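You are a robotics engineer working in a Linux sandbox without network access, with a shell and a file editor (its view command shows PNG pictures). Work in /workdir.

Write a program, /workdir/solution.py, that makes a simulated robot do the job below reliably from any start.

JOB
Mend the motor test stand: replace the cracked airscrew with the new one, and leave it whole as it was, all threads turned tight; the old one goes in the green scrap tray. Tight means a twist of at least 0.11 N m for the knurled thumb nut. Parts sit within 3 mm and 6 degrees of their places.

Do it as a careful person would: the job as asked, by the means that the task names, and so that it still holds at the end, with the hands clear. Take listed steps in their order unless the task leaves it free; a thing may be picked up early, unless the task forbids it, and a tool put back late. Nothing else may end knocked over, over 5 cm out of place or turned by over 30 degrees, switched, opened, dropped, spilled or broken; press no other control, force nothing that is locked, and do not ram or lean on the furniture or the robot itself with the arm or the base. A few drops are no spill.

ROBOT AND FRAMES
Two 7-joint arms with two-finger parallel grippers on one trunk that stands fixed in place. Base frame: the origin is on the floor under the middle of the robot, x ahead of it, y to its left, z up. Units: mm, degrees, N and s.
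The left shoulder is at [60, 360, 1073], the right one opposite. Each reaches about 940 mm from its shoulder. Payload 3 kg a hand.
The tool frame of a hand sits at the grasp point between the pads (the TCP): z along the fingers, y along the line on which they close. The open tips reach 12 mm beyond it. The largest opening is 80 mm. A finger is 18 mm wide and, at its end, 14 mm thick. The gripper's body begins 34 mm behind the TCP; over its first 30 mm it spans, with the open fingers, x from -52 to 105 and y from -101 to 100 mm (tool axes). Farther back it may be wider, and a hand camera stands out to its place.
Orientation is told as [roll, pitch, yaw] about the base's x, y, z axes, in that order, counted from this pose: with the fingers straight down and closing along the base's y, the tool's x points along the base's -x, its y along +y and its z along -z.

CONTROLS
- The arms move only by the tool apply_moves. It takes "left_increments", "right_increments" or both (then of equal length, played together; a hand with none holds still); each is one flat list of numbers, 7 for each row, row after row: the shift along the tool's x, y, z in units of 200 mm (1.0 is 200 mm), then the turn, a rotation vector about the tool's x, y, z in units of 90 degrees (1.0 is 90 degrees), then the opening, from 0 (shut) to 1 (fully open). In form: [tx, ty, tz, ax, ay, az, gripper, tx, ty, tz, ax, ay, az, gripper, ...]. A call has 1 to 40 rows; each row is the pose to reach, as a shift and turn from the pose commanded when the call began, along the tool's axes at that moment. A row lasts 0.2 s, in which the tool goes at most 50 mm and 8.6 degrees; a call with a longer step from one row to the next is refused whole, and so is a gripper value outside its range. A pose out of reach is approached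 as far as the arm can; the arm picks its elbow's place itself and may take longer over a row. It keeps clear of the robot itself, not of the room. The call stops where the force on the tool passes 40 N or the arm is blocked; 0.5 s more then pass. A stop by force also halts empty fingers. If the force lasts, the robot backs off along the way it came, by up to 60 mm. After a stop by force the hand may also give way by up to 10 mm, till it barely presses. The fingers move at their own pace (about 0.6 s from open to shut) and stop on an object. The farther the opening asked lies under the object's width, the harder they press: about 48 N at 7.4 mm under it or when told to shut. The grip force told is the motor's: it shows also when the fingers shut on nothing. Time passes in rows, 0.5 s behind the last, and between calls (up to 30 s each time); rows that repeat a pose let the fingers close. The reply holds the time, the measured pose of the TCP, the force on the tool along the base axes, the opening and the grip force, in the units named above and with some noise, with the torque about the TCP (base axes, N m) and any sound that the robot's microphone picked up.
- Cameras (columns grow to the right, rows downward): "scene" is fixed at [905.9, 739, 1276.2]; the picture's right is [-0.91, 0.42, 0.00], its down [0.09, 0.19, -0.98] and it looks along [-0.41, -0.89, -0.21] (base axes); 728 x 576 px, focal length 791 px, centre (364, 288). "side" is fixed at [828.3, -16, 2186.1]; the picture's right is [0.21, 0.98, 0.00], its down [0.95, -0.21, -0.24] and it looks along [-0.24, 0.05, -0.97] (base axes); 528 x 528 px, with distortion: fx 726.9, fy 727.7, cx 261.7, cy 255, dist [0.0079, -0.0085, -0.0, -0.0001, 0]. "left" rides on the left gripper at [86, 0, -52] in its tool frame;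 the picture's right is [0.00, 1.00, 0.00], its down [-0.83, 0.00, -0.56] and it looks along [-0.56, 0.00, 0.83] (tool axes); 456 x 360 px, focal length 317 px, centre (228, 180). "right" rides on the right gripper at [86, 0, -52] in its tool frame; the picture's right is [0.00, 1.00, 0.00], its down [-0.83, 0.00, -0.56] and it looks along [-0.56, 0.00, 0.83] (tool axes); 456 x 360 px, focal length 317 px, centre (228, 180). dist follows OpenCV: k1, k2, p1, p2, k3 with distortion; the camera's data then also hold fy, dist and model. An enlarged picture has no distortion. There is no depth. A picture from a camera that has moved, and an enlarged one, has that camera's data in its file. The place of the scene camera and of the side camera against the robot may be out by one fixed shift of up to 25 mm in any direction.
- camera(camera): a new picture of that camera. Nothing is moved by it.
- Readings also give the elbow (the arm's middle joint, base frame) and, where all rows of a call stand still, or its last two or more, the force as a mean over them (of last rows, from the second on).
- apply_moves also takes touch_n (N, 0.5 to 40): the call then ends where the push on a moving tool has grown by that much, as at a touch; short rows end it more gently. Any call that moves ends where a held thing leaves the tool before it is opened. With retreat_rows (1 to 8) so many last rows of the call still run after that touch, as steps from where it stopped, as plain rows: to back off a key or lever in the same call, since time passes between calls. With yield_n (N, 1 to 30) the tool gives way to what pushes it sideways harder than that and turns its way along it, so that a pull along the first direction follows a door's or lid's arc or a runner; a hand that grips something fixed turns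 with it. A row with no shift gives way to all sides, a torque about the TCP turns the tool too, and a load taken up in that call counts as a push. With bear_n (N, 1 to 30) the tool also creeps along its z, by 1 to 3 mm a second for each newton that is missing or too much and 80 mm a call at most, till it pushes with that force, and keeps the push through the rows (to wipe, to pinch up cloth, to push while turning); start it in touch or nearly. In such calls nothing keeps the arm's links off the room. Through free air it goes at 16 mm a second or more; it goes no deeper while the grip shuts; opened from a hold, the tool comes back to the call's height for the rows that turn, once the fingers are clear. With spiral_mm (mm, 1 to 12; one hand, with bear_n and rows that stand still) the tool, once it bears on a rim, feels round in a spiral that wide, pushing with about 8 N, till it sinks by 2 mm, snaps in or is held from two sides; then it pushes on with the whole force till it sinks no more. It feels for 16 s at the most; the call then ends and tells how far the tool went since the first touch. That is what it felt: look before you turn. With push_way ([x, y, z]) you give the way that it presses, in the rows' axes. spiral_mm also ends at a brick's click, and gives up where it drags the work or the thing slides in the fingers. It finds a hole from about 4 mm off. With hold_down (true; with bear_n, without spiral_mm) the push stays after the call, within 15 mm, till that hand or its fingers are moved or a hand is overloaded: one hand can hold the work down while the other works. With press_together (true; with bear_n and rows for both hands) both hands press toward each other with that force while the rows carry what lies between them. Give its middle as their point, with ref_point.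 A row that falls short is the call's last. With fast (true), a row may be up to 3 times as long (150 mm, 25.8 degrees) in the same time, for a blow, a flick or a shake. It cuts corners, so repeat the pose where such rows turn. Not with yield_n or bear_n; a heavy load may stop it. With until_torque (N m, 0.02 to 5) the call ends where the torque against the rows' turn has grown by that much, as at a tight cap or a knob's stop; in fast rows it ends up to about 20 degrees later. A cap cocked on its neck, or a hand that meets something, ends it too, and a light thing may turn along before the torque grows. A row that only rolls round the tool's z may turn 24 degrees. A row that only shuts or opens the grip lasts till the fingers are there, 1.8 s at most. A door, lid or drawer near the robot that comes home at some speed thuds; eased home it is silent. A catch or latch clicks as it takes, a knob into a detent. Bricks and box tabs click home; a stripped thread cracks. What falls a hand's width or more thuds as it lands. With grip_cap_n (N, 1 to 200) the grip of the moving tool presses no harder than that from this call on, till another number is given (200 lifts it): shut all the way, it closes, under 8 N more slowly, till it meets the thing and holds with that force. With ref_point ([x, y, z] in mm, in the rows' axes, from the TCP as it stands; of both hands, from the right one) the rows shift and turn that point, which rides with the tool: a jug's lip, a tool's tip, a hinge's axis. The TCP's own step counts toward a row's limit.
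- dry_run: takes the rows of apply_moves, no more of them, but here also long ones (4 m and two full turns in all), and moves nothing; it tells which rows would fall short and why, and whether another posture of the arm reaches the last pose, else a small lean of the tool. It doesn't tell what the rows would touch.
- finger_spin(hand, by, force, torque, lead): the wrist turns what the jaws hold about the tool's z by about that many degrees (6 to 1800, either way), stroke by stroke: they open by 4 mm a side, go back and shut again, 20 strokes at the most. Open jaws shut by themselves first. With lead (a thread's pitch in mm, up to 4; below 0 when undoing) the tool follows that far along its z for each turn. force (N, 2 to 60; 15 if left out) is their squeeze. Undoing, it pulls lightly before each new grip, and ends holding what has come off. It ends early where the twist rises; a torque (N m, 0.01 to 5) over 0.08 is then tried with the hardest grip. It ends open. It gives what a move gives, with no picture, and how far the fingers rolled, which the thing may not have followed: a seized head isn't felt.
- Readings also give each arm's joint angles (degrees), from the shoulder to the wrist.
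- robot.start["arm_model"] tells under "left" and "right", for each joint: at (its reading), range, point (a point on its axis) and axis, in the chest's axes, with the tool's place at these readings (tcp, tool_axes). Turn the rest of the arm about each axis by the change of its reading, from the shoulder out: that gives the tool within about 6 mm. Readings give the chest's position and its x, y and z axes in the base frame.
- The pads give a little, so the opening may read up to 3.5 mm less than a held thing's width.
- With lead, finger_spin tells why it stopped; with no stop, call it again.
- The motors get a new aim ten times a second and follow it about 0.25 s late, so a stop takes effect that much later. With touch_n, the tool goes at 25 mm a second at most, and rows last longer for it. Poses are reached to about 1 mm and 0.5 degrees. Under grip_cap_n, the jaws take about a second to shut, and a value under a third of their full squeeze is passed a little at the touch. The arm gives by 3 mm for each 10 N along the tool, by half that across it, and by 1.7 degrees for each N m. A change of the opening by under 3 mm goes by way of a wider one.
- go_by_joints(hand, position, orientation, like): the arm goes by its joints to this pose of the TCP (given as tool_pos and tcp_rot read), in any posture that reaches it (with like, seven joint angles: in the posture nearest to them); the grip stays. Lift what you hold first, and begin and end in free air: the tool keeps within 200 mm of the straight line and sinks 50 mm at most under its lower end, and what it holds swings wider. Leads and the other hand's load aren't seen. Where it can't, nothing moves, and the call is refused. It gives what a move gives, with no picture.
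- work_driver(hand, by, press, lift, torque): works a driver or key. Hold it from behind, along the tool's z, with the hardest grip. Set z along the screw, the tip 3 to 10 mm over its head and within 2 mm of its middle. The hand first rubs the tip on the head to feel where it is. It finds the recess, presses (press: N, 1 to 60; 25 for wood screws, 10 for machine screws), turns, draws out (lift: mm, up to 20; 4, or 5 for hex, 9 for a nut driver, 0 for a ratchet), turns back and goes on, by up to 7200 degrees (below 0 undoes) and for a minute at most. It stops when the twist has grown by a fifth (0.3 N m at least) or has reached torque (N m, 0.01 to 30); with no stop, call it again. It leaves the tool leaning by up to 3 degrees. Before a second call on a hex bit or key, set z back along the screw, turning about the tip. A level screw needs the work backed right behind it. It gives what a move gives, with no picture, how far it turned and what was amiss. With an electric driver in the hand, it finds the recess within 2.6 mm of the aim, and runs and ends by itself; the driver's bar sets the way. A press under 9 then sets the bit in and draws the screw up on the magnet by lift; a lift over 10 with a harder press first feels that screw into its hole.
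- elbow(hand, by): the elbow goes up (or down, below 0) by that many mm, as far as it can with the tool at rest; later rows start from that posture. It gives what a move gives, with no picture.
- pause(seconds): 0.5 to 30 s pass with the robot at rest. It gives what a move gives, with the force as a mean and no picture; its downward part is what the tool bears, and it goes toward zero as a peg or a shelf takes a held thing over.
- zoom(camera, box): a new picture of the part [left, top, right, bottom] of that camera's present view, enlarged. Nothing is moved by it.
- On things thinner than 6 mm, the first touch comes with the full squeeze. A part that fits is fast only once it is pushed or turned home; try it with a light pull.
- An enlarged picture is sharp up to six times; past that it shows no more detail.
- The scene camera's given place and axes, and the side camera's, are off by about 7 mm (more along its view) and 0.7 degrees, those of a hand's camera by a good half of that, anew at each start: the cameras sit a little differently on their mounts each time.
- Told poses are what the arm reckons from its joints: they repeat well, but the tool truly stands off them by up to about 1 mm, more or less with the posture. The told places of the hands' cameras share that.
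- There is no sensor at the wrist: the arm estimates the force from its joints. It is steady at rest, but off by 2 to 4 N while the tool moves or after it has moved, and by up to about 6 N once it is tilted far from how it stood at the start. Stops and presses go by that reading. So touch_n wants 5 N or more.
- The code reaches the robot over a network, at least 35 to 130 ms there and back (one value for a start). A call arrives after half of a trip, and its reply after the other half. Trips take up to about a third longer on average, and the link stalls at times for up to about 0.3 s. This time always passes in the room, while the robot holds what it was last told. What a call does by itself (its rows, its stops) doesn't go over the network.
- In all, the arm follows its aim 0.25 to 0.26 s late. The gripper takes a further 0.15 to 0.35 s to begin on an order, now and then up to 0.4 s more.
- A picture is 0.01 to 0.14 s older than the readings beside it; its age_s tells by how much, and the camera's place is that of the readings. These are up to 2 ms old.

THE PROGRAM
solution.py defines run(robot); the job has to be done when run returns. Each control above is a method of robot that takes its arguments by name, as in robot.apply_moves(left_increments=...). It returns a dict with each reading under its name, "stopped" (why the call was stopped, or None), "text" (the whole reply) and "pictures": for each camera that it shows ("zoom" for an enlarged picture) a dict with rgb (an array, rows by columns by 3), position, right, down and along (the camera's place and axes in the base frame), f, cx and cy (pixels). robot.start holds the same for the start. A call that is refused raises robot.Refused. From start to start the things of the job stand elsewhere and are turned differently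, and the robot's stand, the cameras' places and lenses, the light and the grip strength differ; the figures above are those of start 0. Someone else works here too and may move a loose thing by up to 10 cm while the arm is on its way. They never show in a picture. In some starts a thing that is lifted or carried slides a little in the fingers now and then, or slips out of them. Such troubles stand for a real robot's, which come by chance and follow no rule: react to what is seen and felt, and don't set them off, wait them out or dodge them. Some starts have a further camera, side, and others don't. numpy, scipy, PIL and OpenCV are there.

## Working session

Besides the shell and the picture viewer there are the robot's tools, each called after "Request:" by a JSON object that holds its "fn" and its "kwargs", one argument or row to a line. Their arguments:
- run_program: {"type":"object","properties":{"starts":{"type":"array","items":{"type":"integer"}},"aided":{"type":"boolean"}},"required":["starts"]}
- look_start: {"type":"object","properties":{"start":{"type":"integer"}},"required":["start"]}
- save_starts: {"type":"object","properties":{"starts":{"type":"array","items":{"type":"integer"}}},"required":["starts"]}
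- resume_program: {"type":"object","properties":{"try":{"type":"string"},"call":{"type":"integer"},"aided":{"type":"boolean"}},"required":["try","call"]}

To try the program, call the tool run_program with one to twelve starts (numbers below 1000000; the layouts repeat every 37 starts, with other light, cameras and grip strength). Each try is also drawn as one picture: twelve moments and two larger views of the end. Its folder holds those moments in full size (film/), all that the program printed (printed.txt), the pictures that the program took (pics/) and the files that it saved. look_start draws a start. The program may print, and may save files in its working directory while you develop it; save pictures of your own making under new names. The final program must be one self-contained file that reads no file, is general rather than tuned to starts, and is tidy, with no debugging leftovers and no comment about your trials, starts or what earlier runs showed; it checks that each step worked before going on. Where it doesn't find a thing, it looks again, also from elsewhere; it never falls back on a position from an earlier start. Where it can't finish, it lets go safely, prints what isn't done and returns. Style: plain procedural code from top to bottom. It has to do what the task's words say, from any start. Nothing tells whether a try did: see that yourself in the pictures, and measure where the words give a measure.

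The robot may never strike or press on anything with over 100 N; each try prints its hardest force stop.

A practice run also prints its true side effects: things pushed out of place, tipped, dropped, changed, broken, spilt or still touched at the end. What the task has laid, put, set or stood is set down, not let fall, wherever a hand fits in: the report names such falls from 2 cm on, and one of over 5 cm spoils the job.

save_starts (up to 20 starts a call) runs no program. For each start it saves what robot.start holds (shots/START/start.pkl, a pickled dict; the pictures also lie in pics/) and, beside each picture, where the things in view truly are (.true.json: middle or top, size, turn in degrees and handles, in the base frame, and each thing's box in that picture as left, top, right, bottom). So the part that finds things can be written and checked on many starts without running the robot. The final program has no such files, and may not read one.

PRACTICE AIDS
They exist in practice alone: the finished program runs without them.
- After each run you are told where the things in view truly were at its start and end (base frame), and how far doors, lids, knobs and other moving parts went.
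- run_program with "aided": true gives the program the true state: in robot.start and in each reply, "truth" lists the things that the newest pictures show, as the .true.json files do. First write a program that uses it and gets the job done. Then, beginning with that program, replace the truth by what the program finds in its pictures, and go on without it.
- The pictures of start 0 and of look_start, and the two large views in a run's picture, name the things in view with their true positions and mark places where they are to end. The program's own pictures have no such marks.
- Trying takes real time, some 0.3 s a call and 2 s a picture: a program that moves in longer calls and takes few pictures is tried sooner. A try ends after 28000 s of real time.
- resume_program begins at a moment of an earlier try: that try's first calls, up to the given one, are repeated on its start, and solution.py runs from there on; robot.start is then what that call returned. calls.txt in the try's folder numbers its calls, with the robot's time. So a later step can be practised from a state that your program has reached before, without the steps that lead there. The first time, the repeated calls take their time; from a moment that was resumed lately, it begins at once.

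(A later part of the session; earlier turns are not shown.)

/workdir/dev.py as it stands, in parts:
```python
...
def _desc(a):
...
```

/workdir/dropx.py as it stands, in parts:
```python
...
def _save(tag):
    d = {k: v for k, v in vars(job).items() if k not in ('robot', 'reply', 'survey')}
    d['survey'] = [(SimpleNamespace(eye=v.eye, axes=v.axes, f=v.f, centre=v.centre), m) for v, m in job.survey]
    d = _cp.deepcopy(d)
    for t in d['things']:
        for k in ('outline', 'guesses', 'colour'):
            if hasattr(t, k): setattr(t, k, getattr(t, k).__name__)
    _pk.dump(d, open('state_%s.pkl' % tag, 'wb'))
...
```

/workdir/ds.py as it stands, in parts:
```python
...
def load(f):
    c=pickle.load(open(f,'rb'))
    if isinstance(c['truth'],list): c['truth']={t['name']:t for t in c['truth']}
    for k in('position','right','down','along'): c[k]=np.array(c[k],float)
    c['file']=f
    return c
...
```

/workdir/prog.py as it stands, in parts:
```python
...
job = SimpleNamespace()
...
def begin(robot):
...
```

Request:
{"fn": "run_program", "kwargs": {
  "starts": [14,40,43,46,49,52,53,57,60,63,66,70],
  "aided": true
}}

```text
start 14: the program ran to its end; ended at 40 s after 25 calls; force stops 0; side effects: none; picture: runs/017_start14/film.png
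truly, at the start (base frame, mm): new airscrew middle [700.0, -30.0, 890.0], turned 0.0 degrees; spinner middle [710.0, 105.0, 998.0], turned -90.0 degrees; cracked airscrew middle [710.0, 105.0, 971.0], turned -65.0 degrees; green scrap tray top [729.0, -138.0, 872.0], turned -80.0 degrees; stick cell middle [635.0, 310.0, 906.0], turned -90.0 degrees; stick cell middle [635.0, 342.0, 906.0], turned 0.0 degrees; stick cell middle [635.0, 374.0, 906.0], turned -90.0 degrees; stick cell middle [635.0, 406.0, 906.0], turned 90.0 degrees; stick cell middle [635.0, 438.0, 906.0], turned 0.0 degrees; stick cell middle [635.0, 470.0, 906.0], turned -90.0 degrees; field pack plug middle [635.0, 506.0, 900.0], turned -90.0 degrees; field pack lead middle [668.0, 536.0, 903.0]; balance plug middle [635.0, 540.0, 897.0], turned -90.0 degrees; balance lead middle [636.0, 588.0, 894.0]; speed controller board middle [890.0, 290.0, 882.0], turned -90.0 degrees; nut driver middle [855.0, 420.0, 877.0], turned 180.0 degrees
truly, at the end (base frame, mm): new airscrew middle [700.0, -30.0, 890.0], turned 0.0 degrees; spinner middle [710.0, 105.0, 998.0], turned -90.0 degrees; cracked airscrew middle [710.0, 105.0, 971.0], turned -65.0 degrees; green scrap tray top [729.0, -138.0, 872.0], turned -80.0 degrees; stick cell middle [635.0, 438.0, 906.0], turned 0.0 degrees; stick cell middle [635.0, 406.0, 906.0], turned 90.0 degrees; stick cell middle [635.0, 470.0, 906.0], turned -90.0 degrees; stick cell middle [635.0, 374.0, 906.0], turned -90.0 degrees; stick cell middle [635.0, 342.0, 906.0], turned 0.0 degrees; stick cell middle [635.0, 310.0, 906.0], turned -90.0 degrees; field pack lead middle [668.0, 536.0, 903.0]; balance lead middle [636.0, 588.0, 894.0]; scrap tray middle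 [729.0, -138.0, 880.0], turned -80.0 degrees; brass wool ball middle [870.0, 110.0, 888.0], turned -90.0 degrees; field pack middle [765.0, 605.0, 882.0], turned 180.0 degrees
truly, parts that move: temperature dial turns from 0 (shut) to 240 (open) degrees: 0 at the start, 0 to 0 on the way, 0 at the end
Traceback (most recent call last):
  File "solution.py", line 1283, in run
    try: _run(robot)
         ~~~~^^^^^^^
  File "solution.py", line 1216, in run
    persist(steps[0][1])
    ~~~~~~~^^^^^^^^^^^^^
  File "solution.py", line 1154, in persist
    if step():
       ~~~~^^
  File "solution.py", line 833, in survey
    spot(views[-1:], thing)
    ~~~~^^^^^^^^^^^^^^^^^^^
  File "solution.py", line 1333, in spot
    if t: _say('   truth', np.array(t['centre']), 'rel', np.array(t['centre']) - job.stand.pos, t['yaw'], 'tilt', t.get('tilt'))
                                    ~^^^^^^^^^^
KeyError: 'centre'

t 39.7 real 53 views 11

start 40: the program ran to its end; ended at 38 s after 25 calls; force stops 0; side effects: none; picture: runs/017_start40/film.png
truly, at the start (base frame, mm): new airscrew middle [600.0, -30.0, 890.0], turned 0.0 degrees; spinner middle [610.0, 105.0, 998.0], turned -90.0 degrees; cracked airscrew middle [610.0, 105.0, 971.0], turned -65.0 degrees; green scrap tray top [630.0, -102.0, 872.0], turned -89.0 degrees; stick cell middle [535.0, 310.0, 906.0], turned -90.0 degrees; stick cell middle [535.0, 342.0, 906.0], turned 0.0 degrees; stick cell middle [535.0, 374.0, 906.0], turned -90.0 degrees; stick cell middle [535.0, 406.0, 906.0], turned 90.0 degrees; stick cell middle [535.0, 438.0, 906.0], turned 0.0 degrees; scrap tray middle [630.0, -102.0, 880.0], turned -89.0 degrees; stick cell middle [535.0, 470.0, 906.0], turned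 -90.0 degrees; field pack plug middle [535.0, 506.0, 900.0], turned -90.0 degrees
truly, at the end (base frame, mm): new airscrew middle [600.0, -30.0, 890.0], turned 0.0 degrees; spinner middle [610.0, 105.0, 998.0], turned -90.0 degrees; cracked airscrew middle [610.0, 105.0, 971.0], turned -65.0 degrees; green scrap tray top [630.0, -102.0, 872.0], turned -89.0 degrees; stick cell middle [535.0, 438.0, 906.0], turned 0.0 degrees; stick cell middle [535.0, 406.0, 906.0], turned 90.0 degrees; stick cell middle [535.0, 470.0, 906.0], turned -90.0 degrees; stick cell middle [535.0, 374.0, 906.0], turned -90.0 degrees; stick cell middle [535.0, 342.0, 906.0], turned 0.0 degrees; field pack plug middle [535.0, 506.0, 900.0], turned -90.0 degrees; stick cell middle [535.0, 310.0, 906.0], turned -90.0 degrees; balance plug middle [535.0, 540.0, 897.0], turned -90.0 degrees; field pack lead middle [568.0, 536.0, 903.0]; balance lead middle [536.0, 588.0, 894.0]; scrap tray middle [630.0, -102.0, 880.0], turned -89.0 degrees; field pack middle [665.0, 605.0, 882.0], turned 180.0 degrees
truly, parts that move: temperature dial turns from 0 (shut) to 240 (open) degrees: 0 at the start, 0 to 0 on the way, 0 at the end
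Traceback (most recent call last):
  File "solution.py", line 1283, in run
    try: _run(robot)
         ~~~~^^^^^^^
  File "solution.py", line 1216, in run
    persist(steps[0][1])
    ~~~~~~~^^^^^^^^^^^^^
  File "solution.py", line 1154, in persist
    if step():
       ~~~~^^
  File "solution.py", line 833, in survey
    spot(views[-1:], thing)
    ~~~~^^^^^^^^^^^^^^^^^^^
  File "solution.py", line 1333, in spot
    if t: _say('   truth', np.array(t['centre']), 'rel', np.array(t['centre']) - job.stand.pos, t['yaw'], 'tilt', t.get('tilt'))
                                    ~^^^^^^^^^^
KeyError: 'centre'

t 37.8 real 49 views 11

start 43: the program ran to its end; ended at 39 s after 25 calls; force stops 0; side effects: none; picture: runs/017_start43/film.png
truly, at the start (base frame, mm): new airscrew middle [700.0, 70.0, 890.0], turned 0.0 degrees; spinner middle [710.0, 205.0, 998.0], turned -90.0 degrees; cracked airscrew middle [710.0, 205.0, 971.0], turned -65.0 degrees; green scrap tray top [705.0, -41.0, 872.0], turned -93.0 degrees; stick cell middle [635.0, 410.0, 906.0], turned -90.0 degrees; stick cell middle [635.0, 442.0, 906.0], turned 0.0 degrees; scrap tray middle [705.0, -41.0, 880.0], turned -93.0 degrees; stick cell middle [635.0, 474.0, 906.0], turned -90.0 degrees; stick cell middle [635.0, 506.0, 906.0], turned 90.0 degrees; stick cell middle [635.0, 538.0, 906.0], turned 0.0 degrees
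truly, at the end (base frame, mm): new airscrew middle [700.0, 70.0, 890.0], turned 0.0 degrees; spinner middle [710.0, 205.0, 998.0], turned -90.0 degrees; cracked airscrew middle [710.0, 205.0, 971.0], turned -65.0 degrees; green scrap tray top [705.0, -41.0, 872.0], turned -93.0 degrees; stick cell middle [635.0, 442.0, 906.0], turned 0.0 degrees; stick cell middle [635.0, 410.0, 906.0], turned -90.0 degrees; stick cell middle [635.0, 474.0, 906.0], turned -90.0 degrees; stick cell middle [635.0, 506.0, 906.0], turned 90.0 degrees; scrap tray middle [705.0, -41.0, 880.0], turned -93.0 degrees; brass wool ball middle [870.0, 210.0, 888.0], turned -90.0 degrees
truly, parts that move: fan rotor turns from 0 (shut) to 360 (open) degrees: 0 at the start, 0 to 0 on the way, 0 at the end; fume fan switch turns from -12 (shut) to 12 (open) degrees: -12 at the start, -12 to -12 on the way, -12 at the end
Traceback (most recent call last):
  File "solution.py", line 1283, in run
    try: _run(robot)
         ~~~~^^^^^^^
  File "solution.py", line 1216, in run
    persist(steps[0][1])
    ~~~~~~~^^^^^^^^^^^^^
  File "solution.py", line 1154, in persist
    if step():
       ~~~~^^
  File "solution.py", line 833, in survey
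    spot(views[-1:], thing)
    ~~~~^^^^^^^^^^^^^^^^^^^
  File "solution.py", line 1333, in spot
    if t: _say('   truth', np.array(t['centre']), 'rel', np.array(t['centre']) - job.stand.pos, t['yaw'], 'tilt', t.get('tilt'))
                                    ~^^^^^^^^^^
KeyError: 'centre'

t 39.0 real 53 views 11

start 46: the program ran to its end; ended at 41 s after 25 calls; force stops 0; side effects: none; picture: runs/017_start46/film.png
truly, at the start (base frame, mm): new airscrew middle [700.0, 20.0, 890.0], turned 0.0 degrees; spinner middle [710.0, 155.0, 998.0], turned -90.0 degrees; cracked airscrew middle [710.0, 155.0, 971.0], turned -65.0 degrees; green scrap tray top [730.0, -68.0, 872.0], turned -97.0 degrees; stick cell middle [635.0, 360.0, 906.0], turned -90.0 degrees; stick cell middle [635.0, 392.0, 906.0], turned 0.0 degrees; stick cell middle [635.0, 424.0, 906.0], turned -90.0 degrees; stick cell middle [635.0, 456.0, 906.0], turned 90.0 degrees; stick cell middle [635.0, 488.0, 906.0], turned 0.0 degrees; scrap tray middle [730.0, -68.0, 880.0], turned -97.0 degrees; stick cell middle [635.0, 520.0, 906.0], turned -90.0 degrees
truly, at the end (base frame, mm): new airscrew middle [700.0, 20.0, 890.0], turned 0.0 degrees; spinner middle [710.0, 155.0, 998.0], turned -90.0 degrees; cracked airscrew middle [710.0, 155.0, 971.0], turned -65.0 degrees; green scrap tray top [730.0, -68.0, 872.0], turned -97.0 degrees; stick cell middle [635.0, 424.0, 906.0], turned -90.0 degrees; stick cell middle [635.0, 456.0, 906.0], turned 90.0 degrees; stick cell middle [635.0, 392.0, 906.0], turned 0.0 degrees; stick cell middle [635.0, 488.0, 906.0], turned 0.0 degrees; stick cell middle [635.0, 360.0, 906.0], turned -90.0 degrees; stick cell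 middle [635.0, 520.0, 906.0], turned -90.0 degrees; field pack plug middle [635.0, 556.0, 900.0], turned -90.0 degrees; balance plug middle [635.0, 590.0, 897.0], turned -90.0 degrees; scrap tray middle [730.0, -68.0, 880.0], turned -97.0 degrees; field pack lead middle [668.0, 586.0, 903.0]; balance lead middle [636.0, 638.0, 894.0]; brass wool ball middle [870.0, 160.0, 888.0], turned -90.0 degrees
Traceback (most recent call last):
  File "solution.py", line 1283, in run
    try: _run(robot)
         ~~~~^^^^^^^
  File "solution.py", line 1216, in run
    persist(steps[0][1])
    ~~~~~~~^^^^^^^^^^^^^
  File "solution.py", line 1154, in persist
    if step():
       ~~~~^^
  File "solution.py", line 833, in survey
    spot(views[-1:], thing)
    ~~~~^^^^^^^^^^^^^^^^^^^
  File "solution.py", line 1333, in spot
    if t: _say('   truth', np.array(t['centre']), 'rel', np.array(t['centre']) - job.stand.pos, t['yaw'], 'tilt', t.get('tilt'))
                                    ~^^^^^^^^^^
KeyError: 'centre'

t 40.5 real 53 views 11

start 49: the program ran to its end; ended at 40 s after 25 calls; force stops 0; side effects: none; picture: runs/017_start49/film.png
truly, at the start (base frame, mm): new airscrew middle [600.0, 70.0, 890.0], turned 0.0 degrees; spinner middle [610.0, 205.0, 998.0], turned -90.0 degrees; cracked airscrew middle [610.0, 205.0, 971.0], turned -65.0 degrees; green scrap tray top [562.0, -16.0, 872.0], turned 93.0 degrees; stick cell middle [535.0, 410.0, 906.0], turned -90.0 degrees; stick cell middle [535.0, 442.0, 906.0], turned 0.0 degrees; stick cell middle [535.0, 474.0, 906.0], turned -90.0 degrees; scrap tray middle [562.0, -16.0, 880.0], turned 93.0 degrees; stick cell middle [535.0, 506.0, 906.0], turned 90.0 degrees; stick cell middle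 [535.0, 538.0, 906.0], turned 0.0 degrees; brass wool ball middle [770.0, 210.0, 888.0], turned -90.0 degrees; speed controller board middle [790.0, 390.0, 882.0], turned -90.0 degrees; stick cell middle [535.0, 570.0, 906.0], turned -90.0 degrees; solder reel middle [850.0, 295.0, 880.0], turned -90.0 degrees
truly, at the end (base frame, mm): new airscrew middle [600.0, 70.0, 890.0], turned 0.0 degrees; spinner middle [610.0, 205.0, 998.0], turned -90.0 degrees; cracked airscrew middle [610.0, 205.0, 971.0], turned -65.0 degrees; green scrap tray top [562.0, -16.0, 872.0], turned 93.0 degrees; stick cell middle [535.0, 442.0, 906.0], turned 0.0 degrees; stick cell middle [535.0, 410.0, 906.0], turned -90.0 degrees; stick cell middle [535.0, 474.0, 906.0], turned -90.0 degrees; stick cell middle [535.0, 506.0, 906.0], turned 90.0 degrees; stick cell middle [535.0, 538.0, 906.0], turned 0.0 degrees; stick cell middle [535.0, 570.0, 906.0], turned -90.0 degrees; field pack plug middle [535.0, 606.0, 900.0], turned -90.0 degrees; scrap tray middle [562.0, -16.0, 880.0], turned 93.0 degrees; balance plug middle [535.0, 640.0, 897.0], turned -90.0 degrees; field pack lead middle [568.0, 636.0, 903.0]; balance lead middle [536.0, 688.0, 894.0]; nut driver middle [755.0, 520.0, 877.0], turned 180.0 degrees
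truly, parts that move: temperature dial turns from 0 (shut) to 240 (open) degrees: 0 at the start, 0 to 0 on the way, 0 at the end
Traceback (most recent call last):
  File "solution.py", line 1283, in run
    try: _run(robot)
         ~~~~^^^^^^^
  File "solution.py", line 1216, in run
    persist(steps[0][1])
    ~~~~~~~^^^^^^^^^^^^^
  File "solution.py", line 1154, in persist
    if step():
       ~~~~^^
  File "solution.py", line 833, in survey
    spot(views[-1:], thing)
    ~~~~^^^^^^^^^^^^^^^^^^^
  File "solution.py", line 1333, in spot
    if t: _say('   truth', np.array(t['centre']), 'rel', np.array(t['centre']) - job.stand.pos, t['yaw'], 'tilt', t.get('tilt'))
                                    ~^^^^^^^^^^
KeyError: 'centre'

t 40.1 real 55 views 11

start 52: the program ran to its end; ended at 39 s after 25 calls; force stops 0; side effects: none; picture: runs/017_start52/film.png
truly, at the start (base frame, mm): new airscrew middle [750.0, -80.0, 890.0], turned 0.0 degrees; spinner middle [760.0, 55.0, 998.0], turned -90.0 degrees; cracked airscrew middle [760.0, 55.0, 971.0], turned -65.0 degrees; green scrap tray top [740.0, -187.0, 872.0], turned -88.0 degrees; stick cell middle [685.0, 260.0, 906.0], turned -90.0 degrees; stick cell middle [685.0, 292.0, 906.0], turned 0.0 degrees; stick cell middle [685.0, 324.0, 906.0], turned -90.0 degrees; stick cell middle [685.0, 356.0, 906.0], turned 90.0 degrees; stick cell middle [685.0, 388.0, 906.0], turned 0.0 degrees; stick cell middle [685.0, 420.0, 906.0], turned -90.0 degrees; field pack plug middle [685.0, 456.0, 900.0], turned -90.0 degrees; balance plug middle [685.0, 490.0, 897.0], turned -90.0 degrees; field pack lead middle [718.0, 486.0, 903.0]
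truly, at the end (base frame, mm): new airscrew middle [750.0, -80.0, 890.0], turned 0.0 degrees; spinner middle [760.0, 55.0, 998.0], turned -90.0 degrees; cracked airscrew middle [760.0, 55.0, 971.0], turned -65.0 degrees; green scrap tray top [740.0, -187.0, 872.0], turned -88.0 degrees; stick cell middle [685.0, 420.0, 906.0], turned -90.0 degrees; scrap tray middle [740.0, -187.0, 880.0], turned -88.0 degrees; stick cell middle [685.0, 388.0, 906.0], turned 0.0 degrees; field pack plug middle [685.0, 456.0, 900.0], turned -90.0 degrees; stick cell middle [685.0, 356.0, 906.0], turned 90.0 degrees; balance plug middle [685.0, 490.0, 897.0], turned -90.0 degrees; stick cell middle [685.0, 324.0, 906.0], turned -90.0 degrees; balance lead middle [686.0, 538.0, 894.0]; stick cell middle [685.0, 292.0, 906.0], turned 0.0 degrees; field pack lead middle [718.0, 486.0, 903.0]; stick cell middle [685.0, 260.0, 906.0], turned -90.0 degrees; brass wool ball middle [920.0, 60.0, 888.0], turned -90.0 degrees
Traceback (most recent call last):
  File "solution.py", line 1283, in run
    try: _run(robot)
         ~~~~^^^^^^^
  File "solution.py", line 1216, in run
    persist(steps[0][1])
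    ~~~~~~~^^^^^^^^^^^^^
  File "solution.py", line 1154, in persist
    if step():
       ~~~~^^
  File "solution.py", line 833, in survey
    spot(views[-1:], thing)
    ~~~~^^^^^^^^^^^^^^^^^^^
  File "solution.py", line 1333, in spot
    if t: _say('   truth', np.array(t['centre']), 'rel', np.array(t['centre']) - job.stand.pos, t['yaw'], 'tilt', t.get('tilt'))
                                    ~^^^^^^^^^^
KeyError: 'centre'

t 39.1 real 54 views 11

start 53: the program ran to its end; ended at 39 s after 25 calls; force stops 0; side effects: none; picture: runs/017_start53/film.png
truly, at the start (base frame, mm): new airscrew middle [650.0, 20.0, 890.0], turned 0.0 degrees; spinner middle [660.0, 155.0, 998.0], turned -90.0 degrees; cracked airscrew middle [660.0, 155.0, 971.0], turned -65.0 degrees; green scrap tray top [641.0, -76.0, 872.0], turned -91.0 degrees; stick cell middle [585.0, 360.0, 906.0], turned -90.0 degrees; scrap tray middle [641.0, -76.0, 880.0], turned -91.0 degrees; stick cell middle [585.0, 392.0, 906.0], turned 0.0 degrees; stick cell middle [585.0, 424.0, 906.0], turned -90.0 degrees
truly, at the end (base frame, mm): new airscrew middle [650.0, 20.0, 890.0], turned 0.0 degrees; spinner middle [660.0, 155.0, 998.0], turned -90.0 degrees; cracked airscrew middle [660.0, 155.0, 971.0], turned -65.0 degrees; green scrap tray top [641.0, -76.0, 872.0], turned -91.0 degrees; stick cell middle [585.0, 424.0, 906.0], turned -90.0 degrees; stick cell middle [585.0, 456.0, 906.0], turned 90.0 degrees; stick cell middle [585.0, 392.0, 906.0], turned 0.0 degrees; stick cell middle [585.0, 488.0, 906.0], turned 0.0 degrees; stick cell middle [585.0, 360.0, 906.0], turned -90.0 degrees; stick cell middle [585.0, 520.0, 906.0], turned -90.0 degrees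; field pack plug middle [585.0, 556.0, 900.0], turned -90.0 degrees; field pack lead middle [618.0, 586.0, 903.0]; scrap tray middle [641.0, -76.0, 880.0], turned -91.0 degrees; balance lead middle [586.0, 638.0, 894.0]; field pack middle [715.0, 655.0, 882.0], turned 180.0 degrees; brass wool ball middle [820.0, 160.0, 888.0], turned -90.0 degrees
truly, parts that move: temperature dial turns from 0 (shut) to 240 (open) degrees: 0 at the start, 0 to 0 on the way, 0 at the end
Traceback (most recent call last):
  File "solution.py", line 1283, in run
    try: _run(robot)
         ~~~~^^^^^^^
  File "solution.py", line 1216, in run
    persist(steps[0][1])
    ~~~~~~~^^^^^^^^^^^^^
  File "solution.py", line 1154, in persist
    if step():
       ~~~~^^
  File "solution.py", line 833, in survey
    spot(views[-1:], thing)
    ~~~~^^^^^^^^^^^^^^^^^^^
  File "solution.py", line 1333, in spot
    if t: _say('   truth', np.array(t['centre']), 'rel', np.array(t['centre']) - job.stand.pos, t['yaw'], 'tilt', t.get('tilt'))
                                    ~^^^^^^^^^^
KeyError: 'centre'

t 39.2 real 52 views 11

start 57: the program ran to its end; ended at 38 s after 25 calls; force stops 0; side effects: none; picture: runs/017_start57/film.png
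truly, at the start (base frame, mm): new airscrew middle [650.0, -130.0, 890.0], turned 0.0 degrees; spinner middle [660.0, 5.0, 998.0], turned -90.0 degrees; cracked airscrew middle [660.0, 5.0, 971.0], turned -65.0 degrees; green scrap tray top [648.0, -219.0, 872.0], turned -88.0 degrees; stick cell middle [585.0, 210.0, 906.0], turned -90.0 degrees; stick cell middle [585.0, 242.0, 906.0], turned 0.0 degrees; stick cell middle [585.0, 274.0, 906.0], turned -90.0 degrees; stick cell middle [585.0, 306.0, 906.0], turned 90.0 degrees; scrap tray middle [648.0, -219.0, 880.0], turned -88.0 degrees; stick cell middle [585.0, 338.0, 906.0], turned 0.0 degrees
truly, at the end (base frame, mm): new airscrew middle [650.0, -130.0, 890.0], turned 0.0 degrees; spinner middle [660.0, 5.0, 998.0], turned -90.0 degrees; cracked airscrew middle [660.0, 5.0, 971.0], turned -65.0 degrees; green scrap tray top [648.0, -219.0, 872.0], turned -88.0 degrees; stick cell middle [585.0, 306.0, 906.0], turned 90.0 degrees; stick cell middle [585.0, 274.0, 906.0], turned -90.0 degrees; stick cell middle [585.0, 242.0, 906.0], turned 0.0 degrees; scrap tray middle [648.0, -219.0, 880.0], turned -88.0 degrees; stick cell middle [585.0, 210.0, 906.0], turned -90.0 degrees; brass wool ball middle [820.0, 10.0, 888.0], turned -90.0 degrees; nut driver middle [805.0, 320.0, 877.0], turned 180.0 degrees
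truly, parts that move: temperature dial turns from 0 (shut) to 240 (open) degrees: 0 at the start, 0 to 0 on the way, 0 at the end; fan rotor turns from 0 (shut) to 360 (open) degrees: 0 at the start, 0 to 0 on the way, 0 at the end; fume fan switch turns from -12 (shut) to 12 (open) degrees: -12 at the start, -12 to -12 on the way, -12 at the end
Traceback (most recent call last):
  File "solution.py", line 1283, in run
    try: _run(robot)
         ~~~~^^^^^^^
  File "solution.py", line 1216, in run
    persist(steps[0][1])
    ~~~~~~~^^^^^^^^^^^^^
  File "solution.py", line 1154, in persist
    if step():
       ~~~~^^
  File "solution.py", line 833, in survey
    spot(views[-1:], thing)
    ~~~~^^^^^^^^^^^^^^^^^^^
  File "solution.py", line 1333, in spot
    if t: _say('   truth', np.array(t['centre']), 'rel', np.array(t['centre']) - job.stand.pos, t['yaw'], 'tilt', t.get('tilt'))
                                    ~^^^^^^^^^^
KeyError: 'centre'

t 37.7 real 51 views 11

start 60: the program ran to its end; ended at 40 s after 25 calls; force stops 0; side effects: none; picture: runs/017_start60/film.png
truly, at the start (base frame, mm): new airscrew middle [650.0, -30.0, 890.0], turned 0.0 degrees; spinner middle [660.0, 105.0, 998.0], turned -90.0 degrees; cracked airscrew middle [660.0, 105.0, 971.0], turned -65.0 degrees; green scrap tray top [639.0, -124.0, 872.0], turned 104.0 degrees; stick cell middle [585.0, 310.0, 906.0], turned -90.0 degrees; stick cell middle [585.0, 342.0, 906.0], turned 0.0 degrees; stick cell middle [585.0, 374.0, 906.0], turned -90.0 degrees; stick cell middle [585.0, 406.0, 906.0], turned 90.0 degrees; stick cell middle [585.0, 438.0, 906.0], turned 0.0 degrees; stick cell middle [585.0, 470.0, 906.0], turned -90.0 degrees; field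 pack plug middle [585.0, 506.0, 900.0], turned -90.0 degrees; speed controller board middle [840.0, 290.0, 882.0], turned -90.0 degrees; field pack lead middle [618.0, 536.0, 903.0]; brass wool ball middle [820.0, 110.0, 888.0], turned -90.0 degrees; balance plug middle [585.0, 540.0, 897.0], turned -90.0 degrees; scrap tray middle [639.0, -124.0, 880.0], turned 104.0 degrees
truly, at the end (base frame, mm): new airscrew middle [650.0, -30.0, 890.0], turned 0.0 degrees; spinner middle [660.0, 105.0, 998.0], turned -90.0 degrees; cracked airscrew middle [660.0, 105.0, 971.0], turned -65.0 degrees; green scrap tray top [639.0, -124.0, 872.0], turned 104.0 degrees; stick cell middle [585.0, 438.0, 906.0], turned 0.0 degrees; stick cell middle [585.0, 406.0, 906.0], turned 90.0 degrees; stick cell middle [585.0, 470.0, 906.0], turned -90.0 degrees; stick cell middle [585.0, 374.0, 906.0], turned -90.0 degrees; stick cell middle [585.0, 342.0, 906.0], turned 0.0 degrees; field pack plug middle [585.0, 506.0, 900.0], turned -90.0 degrees; stick cell middle [585.0, 310.0, 906.0], turned -90.0 degrees; balance plug middle [585.0, 540.0, 897.0], turned -90.0 degrees; field pack lead middle [618.0, 536.0, 903.0]; balance lead middle [586.0, 588.0, 894.0]; scrap tray middle [639.0, -124.0, 880.0], turned 104.0 degrees; field pack middle [715.0, 605.0, 882.0], turned 180.0 degrees
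Traceback (most recent call last):
  File "solution.py", line 1283, in run
    try: _run(robot)
         ~~~~^^^^^^^
  File "solution.py", line 1216, in run
    persist(steps[0][1])
    ~~~~~~~^^^^^^^^^^^^^
  File "solution.py", line 1154, in persist
    if step():
       ~~~~^^
  File "solution.py", line 833, in survey
    spot(views[-1:], thing)
    ~~~~^^^^^^^^^^^^^^^^^^^
  File "solution.py", line 1333, in spot
    if t: _say('   truth', np.array(t['centre']), 'rel', np.array(t['centre']) - job.stand.pos, t['yaw'], 'tilt', t.get('tilt'))
                                    ~^^^^^^^^^^
KeyError: 'centre'

t 40.1 real 53 views 11

start 63: the program ran to its end; ended at 40 s after 25 calls; force stops 0; side effects: none; picture: runs/017_start63/film.png
truly, at the start (base frame, mm): new airscrew middle [650.0, 20.0, 890.0], turned 0.0 degrees; spinner middle [660.0, 155.0, 998.0], turned -90.0 degrees; cracked airscrew middle [660.0, 155.0, 971.0], turned -65.0 degrees; green scrap tray top [739.0, -86.0, 872.0], turned -94.0 degrees; stick cell middle [585.0, 360.0, 906.0], turned -90.0 degrees; stick cell middle [585.0, 392.0, 906.0], turned 0.0 degrees; stick cell middle [585.0, 424.0, 906.0], turned -90.0 degrees; stick cell middle [585.0, 456.0, 906.0], turned 90.0 degrees; stick cell middle [585.0, 488.0, 906.0], turned 0.0 degrees; stick cell middle [585.0, 520.0, 906.0], turned -90.0 degrees
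truly, at the end (base frame, mm): new airscrew middle [650.0, 20.0, 890.0], turned 0.0 degrees; spinner middle [660.0, 155.0, 998.0], turned -90.0 degrees; cracked airscrew middle [660.0, 155.0, 971.0], turned -65.0 degrees; green scrap tray top [739.0, -86.0, 872.0], turned -94.0 degrees; stick cell middle [585.0, 424.0, 906.0], turned -90.0 degrees; stick cell middle [585.0, 456.0, 906.0], turned 90.0 degrees; stick cell middle [585.0, 392.0, 906.0], turned 0.0 degrees; stick cell middle [585.0, 488.0, 906.0], turned 0.0 degrees; stick cell middle [585.0, 360.0, 906.0], turned -90.0 degrees; stick cell middle [585.0, 520.0, 906.0], turned -90.0 degrees; field pack plug middle [585.0, 556.0, 900.0], turned -90.0 degrees; balance plug middle [585.0, 590.0, 897.0], turned -90.0 degrees; field pack lead middle [618.0, 586.0, 903.0]; balance lead middle [586.0, 638.0, 894.0]; scrap tray middle [739.0, -86.0, 880.0], turned -94.0 degrees; field pack middle [715.0, 655.0, 882.0], turned 180.0 degrees
truly, parts that move: temperature dial turns from 0 (shut) to 240 (open) degrees: 0 at the start, 0 to 0 on the way, 0 at the end
Traceback (most recent call last):
  File "solution.py", line 1283, in run
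    try: _run(robot)
         ~~~~^^^^^^^
  File "solution.py", line 1216, in run
    persist(steps[0][1])
    ~~~~~~~^^^^^^^^^^^^^
  File "solution.py", line 1154, in persist
    if step():
       ~~~~^^
  File "solution.py", line 833, in survey
    spot(views[-1:], thing)
    ~~~~^^^^^^^^^^^^^^^^^^^
  File "solution.py", line 1333, in spot
    if t: _say('   truth', np.array(t['centre']), 'rel', np.array(t['centre']) - job.stand.pos, t['yaw'], 'tilt', t.get('tilt'))
                                    ~^^^^^^^^^^
KeyError: 'centre'

t 39.3 real 52 views 11

start 66: the program ran to its end; ended at 41 s after 25 calls; force stops 0; side effects: none; picture: runs/017_start66/film.png
truly, at the start (base frame, mm): new airscrew middle [750.0, -80.0, 890.0], turned 0.0 degrees; spinner middle [760.0, 55.0, 998.0], turned -90.0 degrees; cracked airscrew middle [760.0, 55.0, 971.0], turned -65.0 degrees; green scrap tray top [809.0, -163.0, 872.0], turned -99.0 degrees; stick cell middle [685.0, 260.0, 906.0], turned -90.0 degrees; stick cell middle [685.0, 292.0, 906.0], turned 0.0 degrees; stick cell middle [685.0, 324.0, 906.0], turned -90.0 degrees; stick cell middle [685.0, 356.0, 906.0], turned 90.0 degrees; stick cell middle [685.0, 388.0, 906.0], turned 0.0 degrees; stick cell middle [685.0, 420.0, 906.0], turned -90.0 degrees; field pack plug middle [685.0, 456.0, 900.0], turned -90.0 degrees; balance plug middle [685.0, 490.0, 897.0], turned -90.0 degrees; field pack lead middle [718.0, 486.0, 903.0]; balance lead middle [686.0, 538.0, 894.0]
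truly, at the end (base frame, mm): new airscrew middle [750.0, -80.0, 890.0], turned 0.0 degrees; spinner middle [760.0, 55.0, 998.0], turned -90.0 degrees; cracked airscrew middle [760.0, 55.0, 971.0], turned -65.0 degrees; green scrap tray top [809.0, -163.0, 872.0], turned -99.0 degrees; stick cell middle [685.0, 420.0, 906.0], turned -90.0 degrees; stick cell middle [685.0, 388.0, 906.0], turned 0.0 degrees; field pack plug middle [685.0, 456.0, 900.0], turned -90.0 degrees; stick cell middle [685.0, 356.0, 906.0], turned 90.0 degrees; balance plug middle [685.0, 490.0, 897.0], turned -90.0 degrees; stick cell middle [685.0, 324.0, 906.0], turned -90.0 degrees; scrap tray middle [809.0, -163.0, 880.0], turned -99.0 degrees; balance lead middle [686.0, 538.0, 894.0]; stick cell middle [685.0, 292.0, 906.0], turned 0.0 degrees; field pack lead middle [718.0, 486.0, 903.0]; stick cell middle [685.0, 260.0, 906.0], turned -90.0 degrees; brass wool ball middle [920.0, 60.0, 888.0], turned -90.0 degrees
Traceback (most recent call last):
  File "solution.py", line 1283, in run
    try: _run(robot)
         ~~~~^^^^^^^
  File "solution.py", line 1216, in run
    persist(steps[0][1])
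    ~~~~~~~^^^^^^^^^^^^^
  File "solution.py", line 1154, in persist
    if step():
       ~~~~^^
  File "solution.py", line 833, in survey
    spot(views[-1:], thing)
    ~~~~^^^^^^^^^^^^^^^^^^^
  File "solution.py", line 1333, in spot
    if t: _say('   truth', np.array(t['centre']), 'rel', np.array(t['centre']) - job.stand.pos, t['yaw'], 'tilt', t.get('tilt'))
                                    ~^^^^^^^^^^
KeyError: 'centre'

t 40.5 real 53 views 11

start 70: the program ran to its end; ended at 39 s after 25 calls; force stops 0; side effects: none; picture: runs/017_start70/film.png
truly, at the start (base frame, mm): new airscrew middle [650.0, -30.0, 890.0], turned 0.0 degrees; spinner middle [660.0, 105.0, 998.0], turned -90.0 degrees; cracked airscrew middle [660.0, 105.0, 971.0], turned -65.0 degrees; green scrap tray top [699.0, -131.0, 872.0], turned -97.0 degrees; stick cell middle [585.0, 310.0, 906.0], turned -90.0 degrees; stick cell middle [585.0, 342.0, 906.0], turned 0.0 degrees; stick cell middle [585.0, 374.0, 906.0], turned -90.0 degrees; stick cell middle [585.0, 406.0, 906.0], turned 90.0 degrees; stick cell middle [585.0, 438.0, 906.0], turned 0.0 degrees; stick cell middle [585.0, 470.0, 906.0], turned -90.0 degrees; field pack plug middle [585.0, 506.0, 900.0], turned -90.0 degrees; field pack lead middle [618.0, 536.0, 903.0]; scrap tray middle [699.0, -131.0, 880.0], turned -97.0 degrees; speed controller board middle [840.0, 290.0, 882.0], turned -90.0 degrees; brass wool ball middle [820.0, 110.0, 888.0], turned -90.0 degrees; nut driver middle [805.0, 420.0, 877.0], turned 180.0 degrees
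truly, at the end (base frame, mm): new airscrew middle [650.0, -30.0, 890.0], turned 0.0 degrees; spinner middle [660.0, 105.0, 998.0], turned -90.0 degrees; cracked airscrew middle [660.0, 105.0, 971.0], turned -65.0 degrees; green scrap tray top [699.0, -131.0, 872.0], turned -97.0 degrees; stick cell middle [585.0, 438.0, 906.0], turned 0.0 degrees; stick cell middle [585.0, 406.0, 906.0], turned 90.0 degrees; stick cell middle [585.0, 470.0, 906.0], turned -90.0 degrees; stick cell middle [585.0, 374.0, 906.0], turned -90.0 degrees; stick cell middle [585.0, 342.0, 906.0], turned 0.0 degrees; stick cell middle [585.0, 310.0, 906.0], turned -90.0 degrees; field pack lead middle [618.0, 536.0, 903.0]; balance lead middle [586.0, 588.0, 894.0]; scrap tray middle [699.0, -131.0, 880.0], turned -97.0 degrees; field pack middle [715.0, 605.0, 882.0], turned 180.0 degrees; brass wool ball middle [820.0, 110.0, 888.0], turned -90.0 degrees; nut driver middle [805.0, 420.0, 877.0], turned 180.0 degrees
truly, parts that move: temperature dial turns from 0 (shut) to 240 (open) degrees: 0 at the start, 0 to 0 on the way, 0 at the end
Traceback (most recent call last):
  File "solution.py", line 1283, in run
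    try: _run(robot)
         ~~~~^^^^^^^
  File "solution.py", line 1216, in run
    persist(steps[0][1])
    ~~~~~~~^^^^^^^^^^^^^
  File "solution.py", line 1154, in persist
    if step():
       ~~~~^^
  File "solution.py", line 833, in survey
    spot(views[-1:], thing)
    ~~~~^^^^^^^^^^^^^^^^^^^
  File "solution.py", line 1333, in spot
    if t: _say('   truth', np.array(t['centre']), 'rel', np.array(t['centre']) - job.stand.pos, t['yaw'], 'tilt', t.get('tilt'))
                                    ~^^^^^^^^^^
KeyError: 'centre'

t 39.0 real 51 views 11
```

```bash
cd /workdir && sed -i "s/    if t: _say('   truth'/    if t and 'centre' in t and part is not job.tray: _say('   truth'/" dropx.py && cat prog.py dev.py dropx.py > solution.py && rm -rf runs/017_* && python3 - <<'EOF'
# smoke test of the state saver
import solution as S, pickle, numpy as np
from types import SimpleNamespace
S.begin(SimpleNamespace(start=pickle.load(open('shots/0/start.pkl','rb'))))
S.job.survey=[]; S.job.stand.pos=S.job.motor.pos=np.array([700,100,868.]); S.job.bench=868; 
S.job.arms['left'].grip=np.rec.fromrecords([(1.,2,3,4,5,.5)],names='yaw,pitch,lean,along,skew,cost')[0]
S._save('x'); print(pickle.load(open('state_x.pkl','rb')).keys(), S._desc(S.job.arms['left'].grip))
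EOF
rm state_x.pkl
```

```text
dict_keys(['heard', 'bench', 'arms', 'old', 'new', 'spinner', 'nut', 'tray', 'stand', 'motor', 'things', 'survey']) G(y1 p2 l3 a4 s5 c0.50)
```

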